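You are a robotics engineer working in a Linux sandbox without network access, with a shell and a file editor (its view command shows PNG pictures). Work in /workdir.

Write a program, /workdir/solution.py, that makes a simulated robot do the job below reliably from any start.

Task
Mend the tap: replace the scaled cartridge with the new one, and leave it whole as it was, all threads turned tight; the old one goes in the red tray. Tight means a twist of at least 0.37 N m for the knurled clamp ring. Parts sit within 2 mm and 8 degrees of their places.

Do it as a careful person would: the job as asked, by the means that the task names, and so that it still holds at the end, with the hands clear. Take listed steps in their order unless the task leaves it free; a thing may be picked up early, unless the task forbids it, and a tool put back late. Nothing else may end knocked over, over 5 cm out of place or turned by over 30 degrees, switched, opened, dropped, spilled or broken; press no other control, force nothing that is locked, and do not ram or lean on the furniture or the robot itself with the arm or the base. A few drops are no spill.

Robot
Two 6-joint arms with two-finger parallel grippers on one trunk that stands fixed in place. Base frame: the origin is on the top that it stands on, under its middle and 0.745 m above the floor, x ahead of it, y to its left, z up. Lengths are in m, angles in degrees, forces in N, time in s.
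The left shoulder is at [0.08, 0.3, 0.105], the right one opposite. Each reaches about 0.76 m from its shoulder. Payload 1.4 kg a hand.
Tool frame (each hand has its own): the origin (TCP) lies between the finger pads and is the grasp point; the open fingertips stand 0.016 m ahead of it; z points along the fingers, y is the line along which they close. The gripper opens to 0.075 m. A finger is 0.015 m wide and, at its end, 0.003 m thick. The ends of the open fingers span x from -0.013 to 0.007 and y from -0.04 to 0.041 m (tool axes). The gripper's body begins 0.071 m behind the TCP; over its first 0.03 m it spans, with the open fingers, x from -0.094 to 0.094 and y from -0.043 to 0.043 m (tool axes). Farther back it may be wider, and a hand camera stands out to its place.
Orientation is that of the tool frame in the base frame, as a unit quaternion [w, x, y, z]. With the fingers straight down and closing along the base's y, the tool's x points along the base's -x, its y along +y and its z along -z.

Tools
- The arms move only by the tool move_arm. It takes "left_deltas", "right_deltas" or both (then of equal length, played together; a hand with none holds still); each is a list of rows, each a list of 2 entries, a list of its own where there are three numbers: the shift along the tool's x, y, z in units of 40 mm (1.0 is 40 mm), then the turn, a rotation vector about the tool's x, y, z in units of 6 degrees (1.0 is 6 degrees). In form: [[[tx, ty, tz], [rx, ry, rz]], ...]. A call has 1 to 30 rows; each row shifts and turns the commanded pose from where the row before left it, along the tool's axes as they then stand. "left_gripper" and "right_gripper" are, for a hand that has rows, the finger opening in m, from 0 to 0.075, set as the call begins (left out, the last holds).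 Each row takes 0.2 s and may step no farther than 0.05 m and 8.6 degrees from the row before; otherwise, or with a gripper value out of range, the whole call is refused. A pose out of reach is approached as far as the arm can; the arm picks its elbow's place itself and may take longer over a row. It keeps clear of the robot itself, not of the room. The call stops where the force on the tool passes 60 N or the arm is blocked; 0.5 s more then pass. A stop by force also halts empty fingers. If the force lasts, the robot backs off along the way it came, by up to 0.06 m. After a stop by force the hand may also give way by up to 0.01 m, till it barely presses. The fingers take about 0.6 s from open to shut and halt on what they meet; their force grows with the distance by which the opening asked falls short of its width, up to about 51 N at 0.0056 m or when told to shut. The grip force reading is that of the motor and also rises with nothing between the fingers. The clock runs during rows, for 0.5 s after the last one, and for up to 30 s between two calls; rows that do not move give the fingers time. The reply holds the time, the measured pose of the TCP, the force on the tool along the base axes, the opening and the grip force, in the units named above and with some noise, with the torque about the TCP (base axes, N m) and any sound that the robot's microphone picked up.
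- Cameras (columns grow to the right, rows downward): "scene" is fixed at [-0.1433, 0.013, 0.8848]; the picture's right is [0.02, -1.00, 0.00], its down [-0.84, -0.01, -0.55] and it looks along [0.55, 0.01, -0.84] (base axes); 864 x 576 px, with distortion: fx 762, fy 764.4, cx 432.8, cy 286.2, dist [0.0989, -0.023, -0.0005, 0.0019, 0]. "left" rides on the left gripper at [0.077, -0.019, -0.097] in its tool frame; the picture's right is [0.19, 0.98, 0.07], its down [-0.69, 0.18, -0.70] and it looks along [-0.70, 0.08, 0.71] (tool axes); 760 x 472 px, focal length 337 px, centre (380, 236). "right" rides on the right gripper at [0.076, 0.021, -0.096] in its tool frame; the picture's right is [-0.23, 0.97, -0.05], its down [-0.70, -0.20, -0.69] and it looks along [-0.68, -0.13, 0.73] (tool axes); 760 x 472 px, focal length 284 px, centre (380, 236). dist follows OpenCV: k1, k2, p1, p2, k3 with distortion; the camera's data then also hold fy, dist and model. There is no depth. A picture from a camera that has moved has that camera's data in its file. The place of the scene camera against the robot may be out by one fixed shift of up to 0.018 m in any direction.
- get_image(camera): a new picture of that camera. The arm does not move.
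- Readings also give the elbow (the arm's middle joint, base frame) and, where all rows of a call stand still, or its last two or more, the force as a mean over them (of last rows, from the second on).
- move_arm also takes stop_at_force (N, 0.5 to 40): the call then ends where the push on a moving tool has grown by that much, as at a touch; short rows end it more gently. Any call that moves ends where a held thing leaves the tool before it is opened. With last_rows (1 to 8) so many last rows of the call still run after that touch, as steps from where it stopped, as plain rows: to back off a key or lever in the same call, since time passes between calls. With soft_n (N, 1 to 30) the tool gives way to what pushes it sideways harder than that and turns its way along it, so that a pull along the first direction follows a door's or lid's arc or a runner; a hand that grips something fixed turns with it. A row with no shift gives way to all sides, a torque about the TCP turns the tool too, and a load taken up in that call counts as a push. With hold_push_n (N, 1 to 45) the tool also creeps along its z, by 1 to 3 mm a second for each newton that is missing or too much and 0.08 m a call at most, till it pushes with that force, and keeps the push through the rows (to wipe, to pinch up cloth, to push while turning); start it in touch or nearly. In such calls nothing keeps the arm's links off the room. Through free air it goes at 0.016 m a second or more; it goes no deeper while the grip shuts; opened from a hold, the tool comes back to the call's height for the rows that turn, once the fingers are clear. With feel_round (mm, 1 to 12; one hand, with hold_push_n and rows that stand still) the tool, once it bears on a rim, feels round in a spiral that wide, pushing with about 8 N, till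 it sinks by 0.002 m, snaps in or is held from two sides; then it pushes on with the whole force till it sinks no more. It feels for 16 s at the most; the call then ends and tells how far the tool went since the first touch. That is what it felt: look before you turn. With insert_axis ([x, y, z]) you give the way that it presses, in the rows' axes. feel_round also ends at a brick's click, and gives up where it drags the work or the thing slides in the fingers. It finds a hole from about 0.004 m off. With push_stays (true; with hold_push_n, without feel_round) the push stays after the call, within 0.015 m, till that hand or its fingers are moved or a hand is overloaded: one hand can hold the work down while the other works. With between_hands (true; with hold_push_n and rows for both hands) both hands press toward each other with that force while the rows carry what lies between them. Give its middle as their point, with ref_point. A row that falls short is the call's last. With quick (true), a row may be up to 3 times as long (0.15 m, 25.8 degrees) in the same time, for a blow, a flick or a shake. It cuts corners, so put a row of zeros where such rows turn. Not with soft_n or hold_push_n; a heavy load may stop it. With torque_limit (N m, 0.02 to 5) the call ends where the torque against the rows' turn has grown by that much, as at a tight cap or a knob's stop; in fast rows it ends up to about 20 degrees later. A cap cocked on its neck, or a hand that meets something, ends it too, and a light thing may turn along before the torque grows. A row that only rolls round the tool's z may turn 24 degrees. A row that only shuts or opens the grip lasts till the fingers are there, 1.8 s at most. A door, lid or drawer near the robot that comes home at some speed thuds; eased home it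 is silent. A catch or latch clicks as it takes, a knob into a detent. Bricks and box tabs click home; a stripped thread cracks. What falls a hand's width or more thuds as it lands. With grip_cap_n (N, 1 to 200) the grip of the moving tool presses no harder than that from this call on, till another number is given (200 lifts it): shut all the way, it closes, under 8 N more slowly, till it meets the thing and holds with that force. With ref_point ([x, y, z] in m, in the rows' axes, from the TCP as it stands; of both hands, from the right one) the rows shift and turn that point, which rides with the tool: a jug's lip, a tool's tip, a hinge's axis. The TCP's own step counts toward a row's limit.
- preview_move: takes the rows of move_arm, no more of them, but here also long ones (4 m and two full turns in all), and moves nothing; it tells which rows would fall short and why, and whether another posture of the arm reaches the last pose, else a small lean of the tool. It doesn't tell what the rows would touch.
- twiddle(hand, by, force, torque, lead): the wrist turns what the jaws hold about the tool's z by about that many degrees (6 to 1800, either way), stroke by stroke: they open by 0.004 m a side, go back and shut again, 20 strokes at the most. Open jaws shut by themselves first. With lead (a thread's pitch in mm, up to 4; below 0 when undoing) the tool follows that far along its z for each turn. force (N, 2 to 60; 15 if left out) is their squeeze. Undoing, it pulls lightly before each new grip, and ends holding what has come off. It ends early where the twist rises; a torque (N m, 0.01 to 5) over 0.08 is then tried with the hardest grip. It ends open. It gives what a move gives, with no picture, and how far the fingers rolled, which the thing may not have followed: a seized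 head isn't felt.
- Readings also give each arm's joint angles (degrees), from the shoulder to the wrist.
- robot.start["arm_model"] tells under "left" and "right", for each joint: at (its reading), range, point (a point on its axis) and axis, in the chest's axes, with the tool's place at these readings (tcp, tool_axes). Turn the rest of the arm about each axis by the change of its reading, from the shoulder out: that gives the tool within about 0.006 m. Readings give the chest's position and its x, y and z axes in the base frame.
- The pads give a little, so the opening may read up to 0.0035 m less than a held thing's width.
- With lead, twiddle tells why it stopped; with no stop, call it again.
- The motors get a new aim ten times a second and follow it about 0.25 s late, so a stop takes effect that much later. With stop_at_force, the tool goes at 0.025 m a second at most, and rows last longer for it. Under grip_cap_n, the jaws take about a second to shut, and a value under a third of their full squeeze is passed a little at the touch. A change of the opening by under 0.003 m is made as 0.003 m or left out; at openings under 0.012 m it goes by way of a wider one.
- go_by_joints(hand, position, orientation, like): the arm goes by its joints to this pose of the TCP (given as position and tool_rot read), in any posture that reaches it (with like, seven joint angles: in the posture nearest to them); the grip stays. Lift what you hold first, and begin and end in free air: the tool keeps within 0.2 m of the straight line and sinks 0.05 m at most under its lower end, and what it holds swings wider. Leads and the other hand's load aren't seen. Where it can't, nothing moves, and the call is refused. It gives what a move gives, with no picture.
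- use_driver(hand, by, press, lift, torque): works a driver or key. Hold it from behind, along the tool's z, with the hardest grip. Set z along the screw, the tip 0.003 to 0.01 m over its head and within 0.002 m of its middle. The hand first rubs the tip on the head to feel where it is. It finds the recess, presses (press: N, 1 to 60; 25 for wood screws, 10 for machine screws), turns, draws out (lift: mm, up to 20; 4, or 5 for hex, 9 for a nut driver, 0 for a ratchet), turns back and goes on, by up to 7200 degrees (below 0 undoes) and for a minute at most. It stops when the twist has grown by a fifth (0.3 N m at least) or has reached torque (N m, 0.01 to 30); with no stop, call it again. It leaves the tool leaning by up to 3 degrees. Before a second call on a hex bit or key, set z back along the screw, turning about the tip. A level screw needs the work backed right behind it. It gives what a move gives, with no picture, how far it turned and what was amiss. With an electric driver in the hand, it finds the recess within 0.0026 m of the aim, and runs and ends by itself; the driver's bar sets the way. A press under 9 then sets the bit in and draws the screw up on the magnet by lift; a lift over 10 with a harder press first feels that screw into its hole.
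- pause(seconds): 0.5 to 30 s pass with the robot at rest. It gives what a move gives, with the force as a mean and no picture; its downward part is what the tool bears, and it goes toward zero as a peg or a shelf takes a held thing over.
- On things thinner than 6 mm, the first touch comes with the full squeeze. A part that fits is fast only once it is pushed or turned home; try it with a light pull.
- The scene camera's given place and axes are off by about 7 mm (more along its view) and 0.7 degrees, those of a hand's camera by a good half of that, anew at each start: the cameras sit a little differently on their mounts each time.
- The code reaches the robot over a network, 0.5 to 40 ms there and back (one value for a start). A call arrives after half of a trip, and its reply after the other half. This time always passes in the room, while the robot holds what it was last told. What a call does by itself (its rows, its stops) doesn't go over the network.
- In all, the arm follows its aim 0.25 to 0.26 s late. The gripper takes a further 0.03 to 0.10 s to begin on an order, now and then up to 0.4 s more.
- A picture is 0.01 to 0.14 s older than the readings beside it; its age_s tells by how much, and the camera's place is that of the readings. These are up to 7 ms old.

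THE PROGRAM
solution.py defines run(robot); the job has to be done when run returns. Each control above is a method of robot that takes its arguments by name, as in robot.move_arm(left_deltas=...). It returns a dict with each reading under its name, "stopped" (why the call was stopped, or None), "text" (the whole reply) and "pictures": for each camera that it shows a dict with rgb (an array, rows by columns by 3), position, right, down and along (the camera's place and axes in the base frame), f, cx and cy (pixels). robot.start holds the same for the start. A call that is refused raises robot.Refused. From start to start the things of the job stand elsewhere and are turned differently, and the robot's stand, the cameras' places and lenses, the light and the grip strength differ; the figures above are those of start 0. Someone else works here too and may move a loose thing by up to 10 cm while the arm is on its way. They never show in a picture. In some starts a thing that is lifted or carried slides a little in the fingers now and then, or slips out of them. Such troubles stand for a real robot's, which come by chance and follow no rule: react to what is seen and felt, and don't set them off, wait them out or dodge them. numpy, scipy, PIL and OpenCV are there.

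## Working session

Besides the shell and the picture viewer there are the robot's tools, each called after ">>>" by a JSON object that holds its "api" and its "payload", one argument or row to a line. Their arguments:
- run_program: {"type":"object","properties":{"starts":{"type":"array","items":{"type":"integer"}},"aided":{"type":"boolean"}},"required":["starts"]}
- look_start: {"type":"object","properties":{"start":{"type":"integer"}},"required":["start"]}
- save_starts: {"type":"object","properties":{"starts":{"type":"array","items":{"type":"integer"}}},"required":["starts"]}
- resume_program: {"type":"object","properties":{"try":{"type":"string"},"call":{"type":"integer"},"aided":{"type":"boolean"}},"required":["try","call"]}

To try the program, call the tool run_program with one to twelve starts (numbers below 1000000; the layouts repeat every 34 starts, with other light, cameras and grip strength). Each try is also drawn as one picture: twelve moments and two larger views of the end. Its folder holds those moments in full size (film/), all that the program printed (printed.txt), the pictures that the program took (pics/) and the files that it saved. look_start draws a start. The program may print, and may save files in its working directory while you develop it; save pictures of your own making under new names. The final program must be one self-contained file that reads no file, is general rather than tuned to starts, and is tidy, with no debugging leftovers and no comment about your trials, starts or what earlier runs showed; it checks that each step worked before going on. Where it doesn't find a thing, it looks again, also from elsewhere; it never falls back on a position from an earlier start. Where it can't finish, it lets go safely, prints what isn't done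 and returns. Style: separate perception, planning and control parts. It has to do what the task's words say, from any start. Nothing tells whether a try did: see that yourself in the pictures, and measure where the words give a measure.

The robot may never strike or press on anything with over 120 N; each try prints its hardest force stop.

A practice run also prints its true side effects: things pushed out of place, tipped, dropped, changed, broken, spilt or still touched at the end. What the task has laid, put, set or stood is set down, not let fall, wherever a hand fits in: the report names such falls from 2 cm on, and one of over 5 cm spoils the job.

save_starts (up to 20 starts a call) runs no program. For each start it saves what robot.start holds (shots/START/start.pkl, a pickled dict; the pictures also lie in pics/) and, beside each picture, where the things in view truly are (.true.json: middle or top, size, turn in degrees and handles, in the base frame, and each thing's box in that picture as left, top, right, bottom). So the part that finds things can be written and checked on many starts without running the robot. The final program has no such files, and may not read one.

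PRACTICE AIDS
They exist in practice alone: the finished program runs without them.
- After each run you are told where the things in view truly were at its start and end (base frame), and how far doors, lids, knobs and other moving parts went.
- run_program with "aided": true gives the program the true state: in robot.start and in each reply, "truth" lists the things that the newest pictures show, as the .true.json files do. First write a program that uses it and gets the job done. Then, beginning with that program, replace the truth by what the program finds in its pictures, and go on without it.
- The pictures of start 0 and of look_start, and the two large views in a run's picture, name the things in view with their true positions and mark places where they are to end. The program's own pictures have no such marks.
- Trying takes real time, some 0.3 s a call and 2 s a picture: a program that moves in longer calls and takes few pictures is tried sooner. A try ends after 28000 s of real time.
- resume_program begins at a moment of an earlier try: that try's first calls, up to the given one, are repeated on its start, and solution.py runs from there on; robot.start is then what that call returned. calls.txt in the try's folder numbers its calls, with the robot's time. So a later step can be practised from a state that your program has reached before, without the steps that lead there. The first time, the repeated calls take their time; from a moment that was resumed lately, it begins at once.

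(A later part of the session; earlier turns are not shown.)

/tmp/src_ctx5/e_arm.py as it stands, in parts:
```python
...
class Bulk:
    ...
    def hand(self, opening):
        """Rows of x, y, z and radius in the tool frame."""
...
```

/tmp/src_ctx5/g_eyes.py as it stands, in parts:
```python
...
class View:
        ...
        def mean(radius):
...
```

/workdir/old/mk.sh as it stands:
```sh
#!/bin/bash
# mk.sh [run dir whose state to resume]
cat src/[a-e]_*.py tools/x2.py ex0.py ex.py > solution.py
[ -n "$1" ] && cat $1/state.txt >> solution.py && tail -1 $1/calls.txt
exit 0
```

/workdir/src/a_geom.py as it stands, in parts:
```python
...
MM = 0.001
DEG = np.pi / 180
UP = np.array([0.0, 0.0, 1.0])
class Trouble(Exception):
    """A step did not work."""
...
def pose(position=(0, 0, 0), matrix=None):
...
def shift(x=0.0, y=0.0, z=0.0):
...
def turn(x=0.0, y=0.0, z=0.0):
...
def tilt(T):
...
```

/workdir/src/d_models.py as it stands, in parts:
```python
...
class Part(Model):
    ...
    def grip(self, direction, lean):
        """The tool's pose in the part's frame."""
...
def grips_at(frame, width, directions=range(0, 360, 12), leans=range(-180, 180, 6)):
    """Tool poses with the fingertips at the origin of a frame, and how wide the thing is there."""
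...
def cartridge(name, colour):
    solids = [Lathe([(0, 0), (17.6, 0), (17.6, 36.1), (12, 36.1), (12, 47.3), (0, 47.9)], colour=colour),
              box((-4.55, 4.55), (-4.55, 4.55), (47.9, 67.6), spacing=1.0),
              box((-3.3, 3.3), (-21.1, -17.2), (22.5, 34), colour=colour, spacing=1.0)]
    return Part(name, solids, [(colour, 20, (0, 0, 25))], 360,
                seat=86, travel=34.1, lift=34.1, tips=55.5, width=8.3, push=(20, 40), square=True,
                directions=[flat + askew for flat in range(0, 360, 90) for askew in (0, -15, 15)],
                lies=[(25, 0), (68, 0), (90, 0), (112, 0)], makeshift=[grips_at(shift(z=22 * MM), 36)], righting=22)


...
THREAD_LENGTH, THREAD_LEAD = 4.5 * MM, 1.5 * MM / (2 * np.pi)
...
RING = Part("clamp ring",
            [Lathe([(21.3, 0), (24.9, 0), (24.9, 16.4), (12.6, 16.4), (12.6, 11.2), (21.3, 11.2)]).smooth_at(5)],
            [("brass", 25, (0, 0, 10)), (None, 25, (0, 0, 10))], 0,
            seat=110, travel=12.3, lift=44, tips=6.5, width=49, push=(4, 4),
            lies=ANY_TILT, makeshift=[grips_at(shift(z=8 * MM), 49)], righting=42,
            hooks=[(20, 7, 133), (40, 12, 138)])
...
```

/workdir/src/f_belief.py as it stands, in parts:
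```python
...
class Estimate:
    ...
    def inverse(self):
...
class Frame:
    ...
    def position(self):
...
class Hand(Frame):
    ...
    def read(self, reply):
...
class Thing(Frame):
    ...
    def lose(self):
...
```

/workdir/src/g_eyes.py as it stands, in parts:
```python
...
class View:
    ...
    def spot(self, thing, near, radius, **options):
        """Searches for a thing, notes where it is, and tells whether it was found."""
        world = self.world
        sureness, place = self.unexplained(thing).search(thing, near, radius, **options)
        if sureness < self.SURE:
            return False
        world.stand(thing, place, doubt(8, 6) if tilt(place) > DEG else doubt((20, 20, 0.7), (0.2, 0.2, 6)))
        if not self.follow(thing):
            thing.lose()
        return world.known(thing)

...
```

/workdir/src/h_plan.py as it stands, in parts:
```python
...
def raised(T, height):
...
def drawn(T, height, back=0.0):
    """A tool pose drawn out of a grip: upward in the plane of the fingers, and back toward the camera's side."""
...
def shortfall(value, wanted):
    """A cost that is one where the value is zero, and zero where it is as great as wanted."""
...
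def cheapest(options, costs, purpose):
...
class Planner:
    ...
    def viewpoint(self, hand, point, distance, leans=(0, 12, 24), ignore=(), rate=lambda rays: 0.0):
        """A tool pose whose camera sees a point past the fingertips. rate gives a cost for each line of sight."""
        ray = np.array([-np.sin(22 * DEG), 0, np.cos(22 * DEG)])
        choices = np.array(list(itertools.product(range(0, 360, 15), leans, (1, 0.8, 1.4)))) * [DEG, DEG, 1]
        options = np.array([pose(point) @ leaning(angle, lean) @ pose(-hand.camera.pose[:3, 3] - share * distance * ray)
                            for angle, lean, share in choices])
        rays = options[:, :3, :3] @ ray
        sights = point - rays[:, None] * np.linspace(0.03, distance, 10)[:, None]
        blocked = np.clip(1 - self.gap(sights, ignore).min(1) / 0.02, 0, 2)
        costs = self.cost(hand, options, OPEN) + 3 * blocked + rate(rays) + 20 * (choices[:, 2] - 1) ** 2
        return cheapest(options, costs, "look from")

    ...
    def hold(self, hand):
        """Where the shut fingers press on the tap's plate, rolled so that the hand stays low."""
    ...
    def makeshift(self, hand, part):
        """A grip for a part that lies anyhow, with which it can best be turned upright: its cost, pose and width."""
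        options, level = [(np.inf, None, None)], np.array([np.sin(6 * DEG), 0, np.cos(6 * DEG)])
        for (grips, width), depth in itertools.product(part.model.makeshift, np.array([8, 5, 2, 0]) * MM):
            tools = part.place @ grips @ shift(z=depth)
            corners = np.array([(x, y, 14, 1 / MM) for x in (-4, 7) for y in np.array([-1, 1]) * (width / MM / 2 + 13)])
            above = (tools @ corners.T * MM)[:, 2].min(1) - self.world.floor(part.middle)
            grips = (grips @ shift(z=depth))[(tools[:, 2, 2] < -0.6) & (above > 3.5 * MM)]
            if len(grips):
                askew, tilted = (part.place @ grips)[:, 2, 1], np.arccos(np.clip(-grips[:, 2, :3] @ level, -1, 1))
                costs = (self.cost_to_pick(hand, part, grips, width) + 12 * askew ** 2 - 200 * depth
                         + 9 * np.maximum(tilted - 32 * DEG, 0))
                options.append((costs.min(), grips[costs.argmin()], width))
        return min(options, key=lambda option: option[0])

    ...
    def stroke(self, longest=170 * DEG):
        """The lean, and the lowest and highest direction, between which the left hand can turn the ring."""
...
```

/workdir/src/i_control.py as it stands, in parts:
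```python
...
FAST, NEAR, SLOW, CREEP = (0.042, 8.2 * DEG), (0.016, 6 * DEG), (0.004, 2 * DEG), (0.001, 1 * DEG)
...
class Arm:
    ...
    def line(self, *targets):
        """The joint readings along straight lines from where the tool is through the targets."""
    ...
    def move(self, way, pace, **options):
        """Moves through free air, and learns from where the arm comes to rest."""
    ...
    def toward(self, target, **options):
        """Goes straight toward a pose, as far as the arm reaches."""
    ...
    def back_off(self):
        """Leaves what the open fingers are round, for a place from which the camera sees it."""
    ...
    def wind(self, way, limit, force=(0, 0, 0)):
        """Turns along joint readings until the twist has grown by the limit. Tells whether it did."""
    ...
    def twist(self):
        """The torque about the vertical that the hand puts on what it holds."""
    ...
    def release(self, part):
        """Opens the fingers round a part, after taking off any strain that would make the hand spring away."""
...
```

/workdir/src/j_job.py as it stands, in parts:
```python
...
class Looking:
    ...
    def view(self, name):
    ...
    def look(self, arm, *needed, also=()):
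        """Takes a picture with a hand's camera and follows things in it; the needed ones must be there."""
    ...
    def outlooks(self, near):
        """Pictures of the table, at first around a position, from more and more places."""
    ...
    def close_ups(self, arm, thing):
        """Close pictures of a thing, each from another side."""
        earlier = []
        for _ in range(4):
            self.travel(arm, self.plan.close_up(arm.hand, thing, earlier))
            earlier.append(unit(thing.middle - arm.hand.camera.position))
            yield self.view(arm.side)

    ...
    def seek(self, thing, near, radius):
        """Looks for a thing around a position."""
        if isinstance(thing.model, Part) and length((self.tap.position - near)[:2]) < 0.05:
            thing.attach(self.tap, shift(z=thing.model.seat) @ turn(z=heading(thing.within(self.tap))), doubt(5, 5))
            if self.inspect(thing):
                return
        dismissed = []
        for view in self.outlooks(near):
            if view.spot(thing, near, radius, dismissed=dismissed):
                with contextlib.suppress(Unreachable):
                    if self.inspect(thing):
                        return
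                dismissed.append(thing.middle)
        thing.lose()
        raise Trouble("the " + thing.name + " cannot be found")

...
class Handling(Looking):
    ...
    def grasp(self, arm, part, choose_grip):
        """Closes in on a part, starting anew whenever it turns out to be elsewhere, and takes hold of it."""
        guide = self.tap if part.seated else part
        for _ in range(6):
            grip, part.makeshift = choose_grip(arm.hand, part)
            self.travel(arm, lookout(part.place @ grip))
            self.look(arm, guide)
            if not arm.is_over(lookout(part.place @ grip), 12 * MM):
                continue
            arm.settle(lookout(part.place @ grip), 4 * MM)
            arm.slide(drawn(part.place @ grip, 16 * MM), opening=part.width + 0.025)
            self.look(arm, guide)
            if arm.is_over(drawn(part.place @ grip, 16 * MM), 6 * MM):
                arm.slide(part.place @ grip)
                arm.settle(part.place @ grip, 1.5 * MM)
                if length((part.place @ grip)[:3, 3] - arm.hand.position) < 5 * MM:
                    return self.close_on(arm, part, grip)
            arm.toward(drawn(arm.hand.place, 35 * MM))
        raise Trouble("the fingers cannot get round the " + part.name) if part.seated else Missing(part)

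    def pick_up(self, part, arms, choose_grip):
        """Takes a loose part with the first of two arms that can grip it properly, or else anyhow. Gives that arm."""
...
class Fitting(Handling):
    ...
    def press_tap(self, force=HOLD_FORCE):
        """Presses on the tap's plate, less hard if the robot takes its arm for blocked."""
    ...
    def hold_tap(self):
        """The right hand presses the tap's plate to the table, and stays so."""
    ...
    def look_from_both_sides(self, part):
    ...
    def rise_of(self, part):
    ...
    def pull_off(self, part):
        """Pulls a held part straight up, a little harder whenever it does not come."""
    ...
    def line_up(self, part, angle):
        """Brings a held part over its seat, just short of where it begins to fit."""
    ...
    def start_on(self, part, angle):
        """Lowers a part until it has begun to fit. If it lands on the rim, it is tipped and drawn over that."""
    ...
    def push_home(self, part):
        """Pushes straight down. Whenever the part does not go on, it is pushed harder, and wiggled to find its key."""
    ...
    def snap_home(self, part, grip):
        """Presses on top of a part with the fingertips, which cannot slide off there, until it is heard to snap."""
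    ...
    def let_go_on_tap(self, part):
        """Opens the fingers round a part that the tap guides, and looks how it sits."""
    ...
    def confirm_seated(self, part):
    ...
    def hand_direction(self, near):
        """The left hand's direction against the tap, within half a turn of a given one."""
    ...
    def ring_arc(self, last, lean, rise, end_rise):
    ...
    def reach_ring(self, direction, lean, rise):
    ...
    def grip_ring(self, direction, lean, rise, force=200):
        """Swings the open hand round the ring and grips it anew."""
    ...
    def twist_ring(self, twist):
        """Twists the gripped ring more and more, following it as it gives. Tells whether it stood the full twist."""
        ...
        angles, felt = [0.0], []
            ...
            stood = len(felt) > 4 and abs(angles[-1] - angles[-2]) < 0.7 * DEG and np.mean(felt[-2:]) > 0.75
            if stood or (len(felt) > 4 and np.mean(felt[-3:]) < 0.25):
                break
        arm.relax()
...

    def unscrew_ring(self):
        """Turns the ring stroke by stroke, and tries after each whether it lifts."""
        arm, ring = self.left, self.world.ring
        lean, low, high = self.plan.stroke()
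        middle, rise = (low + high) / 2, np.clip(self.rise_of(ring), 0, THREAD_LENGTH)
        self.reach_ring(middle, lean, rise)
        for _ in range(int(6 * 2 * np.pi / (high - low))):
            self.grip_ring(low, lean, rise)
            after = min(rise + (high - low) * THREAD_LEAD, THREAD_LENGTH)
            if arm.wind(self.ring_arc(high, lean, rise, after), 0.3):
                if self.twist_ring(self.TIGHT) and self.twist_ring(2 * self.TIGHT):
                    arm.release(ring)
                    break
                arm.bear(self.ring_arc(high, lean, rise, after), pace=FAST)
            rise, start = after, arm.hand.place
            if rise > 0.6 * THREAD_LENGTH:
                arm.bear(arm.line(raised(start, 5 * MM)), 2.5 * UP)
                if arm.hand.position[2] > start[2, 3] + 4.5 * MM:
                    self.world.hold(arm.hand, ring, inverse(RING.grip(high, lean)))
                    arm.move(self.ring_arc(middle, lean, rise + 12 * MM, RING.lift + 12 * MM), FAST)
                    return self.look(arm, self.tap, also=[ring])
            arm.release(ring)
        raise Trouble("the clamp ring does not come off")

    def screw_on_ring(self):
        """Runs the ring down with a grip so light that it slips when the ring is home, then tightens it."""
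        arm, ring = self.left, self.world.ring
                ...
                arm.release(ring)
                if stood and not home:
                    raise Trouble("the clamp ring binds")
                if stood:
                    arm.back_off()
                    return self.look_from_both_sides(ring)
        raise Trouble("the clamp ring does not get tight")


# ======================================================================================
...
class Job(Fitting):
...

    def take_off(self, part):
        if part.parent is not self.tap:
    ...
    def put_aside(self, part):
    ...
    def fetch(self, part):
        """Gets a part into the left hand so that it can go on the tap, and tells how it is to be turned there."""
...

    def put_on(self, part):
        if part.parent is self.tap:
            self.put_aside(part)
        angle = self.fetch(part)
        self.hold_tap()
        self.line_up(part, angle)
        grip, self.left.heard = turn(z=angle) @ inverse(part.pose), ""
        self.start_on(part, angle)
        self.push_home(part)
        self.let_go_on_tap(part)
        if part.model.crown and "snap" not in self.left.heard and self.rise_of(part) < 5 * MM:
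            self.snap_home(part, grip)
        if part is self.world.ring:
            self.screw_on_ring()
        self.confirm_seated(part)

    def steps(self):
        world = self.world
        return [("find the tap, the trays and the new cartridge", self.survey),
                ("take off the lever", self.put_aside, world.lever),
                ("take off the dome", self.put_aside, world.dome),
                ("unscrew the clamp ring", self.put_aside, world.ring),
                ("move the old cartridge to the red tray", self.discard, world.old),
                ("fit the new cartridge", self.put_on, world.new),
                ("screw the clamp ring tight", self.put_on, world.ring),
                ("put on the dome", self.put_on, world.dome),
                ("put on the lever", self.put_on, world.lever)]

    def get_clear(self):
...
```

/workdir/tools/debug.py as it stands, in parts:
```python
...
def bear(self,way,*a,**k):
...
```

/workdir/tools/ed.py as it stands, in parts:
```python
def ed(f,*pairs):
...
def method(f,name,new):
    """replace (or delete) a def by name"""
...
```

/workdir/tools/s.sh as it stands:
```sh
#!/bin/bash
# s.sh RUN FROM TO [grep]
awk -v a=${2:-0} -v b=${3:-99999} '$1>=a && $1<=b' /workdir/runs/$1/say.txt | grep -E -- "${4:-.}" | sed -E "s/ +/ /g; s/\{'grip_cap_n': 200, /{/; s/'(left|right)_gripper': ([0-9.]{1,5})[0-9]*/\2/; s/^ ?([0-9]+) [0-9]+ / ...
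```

View /tmp/a.png

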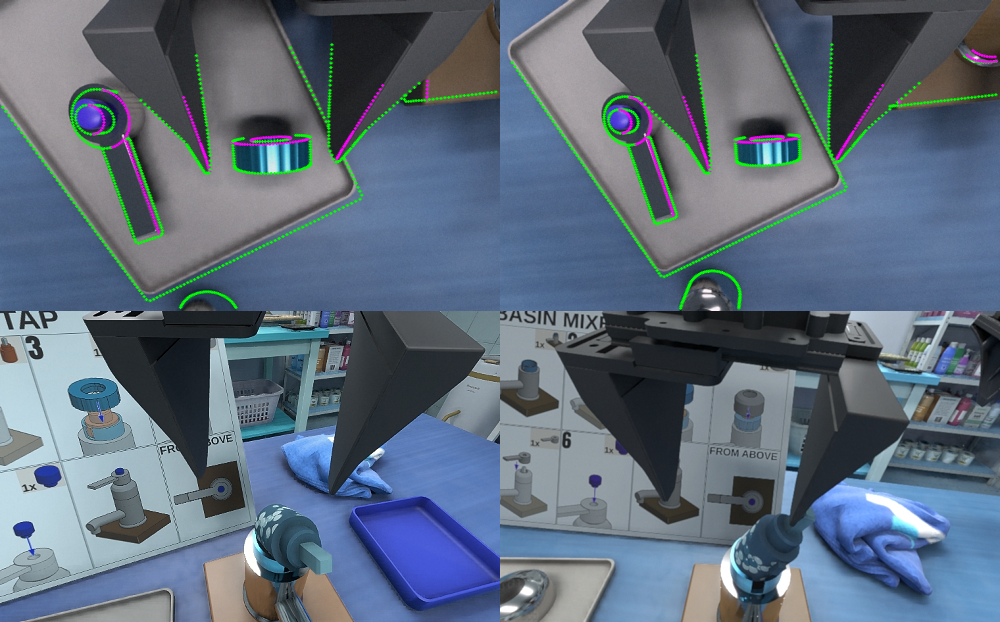

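```bash
cd /workdir && export OMP_NUM_THREADS=1 OPENBLAS_NUM_THREADS=1 && cat > /tmp/e1.py <<'E'
exec(open('tools/ed.py').read())
ed('d','''makeshift=[grips_at(shift(z=22 * MM), 36)], righting=22)''','''makeshift=[grips_at(shift(z=22 * MM), 36)], righting=22,
                hooks=[(13, 4, 141), (27, 8, 137), (42, 11, 136), (58, 13, 134), (75, 14, 133)])''')
ed('h','''[(tools[:, 2, 2] < -0.6) & (above > 3.5 * MM)]''','''[(tools[:, 2, 2] < -0.7) & (tools[:, 2, 0] < 0.55) & (above > 3.5 * MM)]''',
'''        return cheapest(options, costs, "look from")''','''        return cheapest(options, costs + 15 * shortfall(options[:, 2, 3], 0.09), "look from")''')
method('j','unscrew_ring','''
    def unscrew_ring(self):
        """Turns the ring stroke by stroke, and tries after each whether it lifts."""
        arm, ring = self.left, self.world.ring
        lean, low, high = self.plan.stroke()
        middle, rise = (low + high) / 2, np.clip(self.rise_of(ring), 0, THREAD_LENGTH)
        self.reach_ring(middle, lean, rise)
        for _ in range(int(7 * 2 * np.pi / (high - low))):
            self.grip_ring(low, lean, rise)
            stuck = arm.wind(self.ring_arc(high, lean, rise, min(rise + (high - low) * THREAD_LEAD, THREAD_LENGTH)), 0.3)
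            rise, start = min(rise + (self.hand_direction(middle) - low) * THREAD_LEAD, THREAD_LENGTH), arm.hand.place
            if stuck:
                self.free_ring(middle, lean, rise)
            elif rise > 0.6 * THREAD_LENGTH:
                arm.bear(arm.line(raised(start, 5 * MM)), 2.5 * UP)
                if arm.hand.position[2] > start[2, 3] + 4.5 * MM:
                    self.world.hold(arm.hand, ring, inverse(RING.grip(high, lean)))
                    arm.move(self.ring_arc(middle, lean, rise + 12 * MM, RING.lift + 12 * MM), FAST)
                    return self.look(arm, self.tap, also=[ring])
            arm.release(ring)
        raise Trouble("the clamp ring does not come off")
''')
ed('j','''    def unscrew_ring(self):''','''    def free_ring(self, direction, lean, rise):
        """Loosens a tight ring with a firm twist. One that is caught at the start of its thread is turned in a little."""
        self.left.release(self.world.ring)
        self.press_tap()
        self.grip_ring(direction, lean, rise)
        if self.rise_of(self.world.ring) > THREAD_LENGTH / 2:
            self.left.wind(self.ring_arc(direction - 50 * DEG, lean, rise, rise), 0.3)
        elif self.twist_ring(self.TIGHT):
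            self.twist_ring(1.3 * self.TIGHT)

    def unscrew_ring(self):''',
'''            if stood or (len(felt) > 4 and np.mean(felt[-3:]) < 0.25):''','''            if stood or abs(angles[-1]) > 30 * DEG or (len(felt) > 4 and np.mean(felt[-3:]) < 0.25):''',
'''        """Runs the ring down with a grip so light that it slips when the ring is home, then tightens it."""''',
'''        """Runs the ring down with a light grip until it is snug, then tightens it. Tells whether it went home."""''',
'''                if stood and not home:
                    raise Trouble("the clamp ring binds")
                if stood:
                    arm.back_off()
                    return self.look_from_both_sides(ring)
        raise Trouble("the clamp ring does not get tight")
''','''                if stood:
                    arm.back_off()
                    self.look_from_both_sides(ring)
                    return home
        return False
''','''            arm.toward(drawn(arm.hand.place, 35 * MM))
''','''                arm.hand.troubled.append(arm.hand.joints)
            arm.toward(drawn(arm.hand.place, 35 * MM))
''','''        for view in self.outlooks(near):
            if view.spot(thing, near, radius, dismissed=dismissed):''','''        for count, view in enumerate(self.outlooks(near)):
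            if view.spot(thing, near, radius + 0.05 * count, dismissed=dismissed):''',
'''        thing.lose()
        raise Trouble("the " + thing.name + " cannot be found")''','''        thing.parent, thing.pose = None, pose(near)
        raise Trouble("the " + thing.name + " cannot be found")''',
'''        for _ in range(4):
            arm = self.pick_up(part, self.arms, choose_grip)''','''        for _ in range(7):
            arm = self.pick_up(part, self.arms, choose_grip)''',
'self.put_on, world.new','self.push_on, world.new','self.put_on, world.ring','self.screw_on, world.ring',
'self.put_on, world.dome','self.push_on, world.dome','self.put_on, world.lever','self.push_on, world.lever')
method('j','take_off','''
    def is_on_thread(self, part):
        return (part is self.world.ring and part.parent is self.tap and tilt(part.place) < Planner.UPRIGHT
                and self.rise_of(part) < THREAD_LENGTH + 3 * MM)

    def take_off(self, part):
        if part.parent is not self.tap:
            return
        self.hold_tap()
        if self.is_on_thread(part):
            return self.unscrew_ring()
        upright = tilt(part.place) < Planner.UPRIGHT
        self.grasp(self.left, part, self.plan.grip_to_remove if upright else self.plan.grip_anyhow)
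        self.pull_off(part)
''')
method('j','put_on','''
    def put_on(self, part):
        """Slides a part on to the tap. If it is there already, it went on amiss and first comes off again."""
        if part.parent is self.tap:
            self.put_aside(part)
        angle = self.fetch(part)
        self.hold_tap()
        self.line_up(part, angle)
        grip, self.left.heard = turn(z=angle) @ inverse(part.pose), ""
        self.start_on(part, angle)
        self.push_home(part)
        self.let_go_on_tap(part)
        if part.model.crown and "snap" not in self.left.heard and self.rise_of(part) < 5 * MM:
            self.snap_home(part, grip)

    def push_on(self, part):
        self.put_on(part)
        self.confirm_seated(part)

    def screw_on(self, ring):
        if not self.is_on_thread(ring):
            self.put_on(ring)
        self.hold_tap()
        if not (self.is_on_thread(ring) and self.screw_on_ring()):
            self.put_aside(ring)
            raise Trouble("the clamp ring does not run down its thread")
        self.confirm_seated(ring)
''')
E
python3 /tmp/e1.py; python3 /tmp/t2.py 029_start32:169:old 029_start32:171:old 029_start0:221:old 029_start0:223:old;  W=130 tools/s.sh 029_start33 34 200 '>seek|search|!!|>grasp' | cut -c1-90
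```

```text
029_start32 0.69 [  1. -10. 134.] t57 5s
029_start32 0.67 [  0. -13. 134.] t51 6s
029_start0 0.52 [  7.  -1. 136.] t26 6s
029_start0 0.73  6s
34 !! TEST DROP lever ['set_down', 'travel']
38 !! TROUBLE Dropped the lever slipped out of the fingers
42 >seek lever _ 0.25
43 search scene lever 0.24 [311 201 9 -54 -64 -75]
45 search left lever 0.37 [308 196 15 -64 -75 -72]
47 search left lever 0.46 [307 195 17 -67 -77 -70]
49 search left lever 0.50 [307 198 15 -63 -76 -72]
55 >grasp left dome grip_to_remove
136 >grasp left old cartridge grip_to_remove
162 >grasp left new cartridge choose_grip
164 !! TROUBLE Missing the new cartridge is not where it was
165 >seek new cartridge _ 0.25
166 search scene new cartridge 0.54 [464 248 -1 0 0 149]
168 search left new cartridge 0.59 [464 248 -1 0 0 63]
170 search left new cartridge 0.69 [465 249 -1 0 0 61]
170 >grasp left new cartridge choose_grip
```

```bash
cd /workdir && cat mk.sh && wc -l src/*.py && ls runs | tail -20
```

```text
#!/bin/bash
# mk.sh            debug build      | mk.sh final
# mk.sh STATE.pkl SKIP [LAST] [FIRST-expr]   resume build
cd /workdir
if [ "$1" = final ]; then cat src/[a-j]_*.py > solution.py; python3 -m py_compile solution.py; exit; fi
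cat src/[a-j]_*.py tools/snap.py tools/debug.py > solution.py; [ -n "$4" ] && cat ex.py >> solution.py
python3 - "$@" <<'P' >> solution.py
import sys,base64,zlib
a=sys.argv[1:]+['']*4
print('RESUME=%r'%(base64.b64encode(zlib.compress(open(a[0],'rb').read())).decode() if a[0] else None))
import os; print('DROPS=%s'%os.environ.get('DROPS'))
print('SKIP=%s; LAST=%s; FIRST=%r'%(a[1] or 0,a[2] or None,a[3]))
P
python3 -m py_compile solution.py
   127 src/a_geom.py
   165 src/b_shapes.py
   274 src/c_fit.py
   181 src/d_models.py
    98 src/e_arm.py
   226 src/f_belief.py
   232 src/g_eyes.py
   303 src/h_plan.py
   186 src/i_control.py
   643 src/j_job.py
  2435 total
026_start22
026_start23
027_start24
027_start25
027_start26
027_start27
027_start28
027_start29
027_start30
027_start31
028_start24
029_start0
029_start2
029_start31
029_start32
029_start33
029_start4
029_start5
029_start9
030_start2
```

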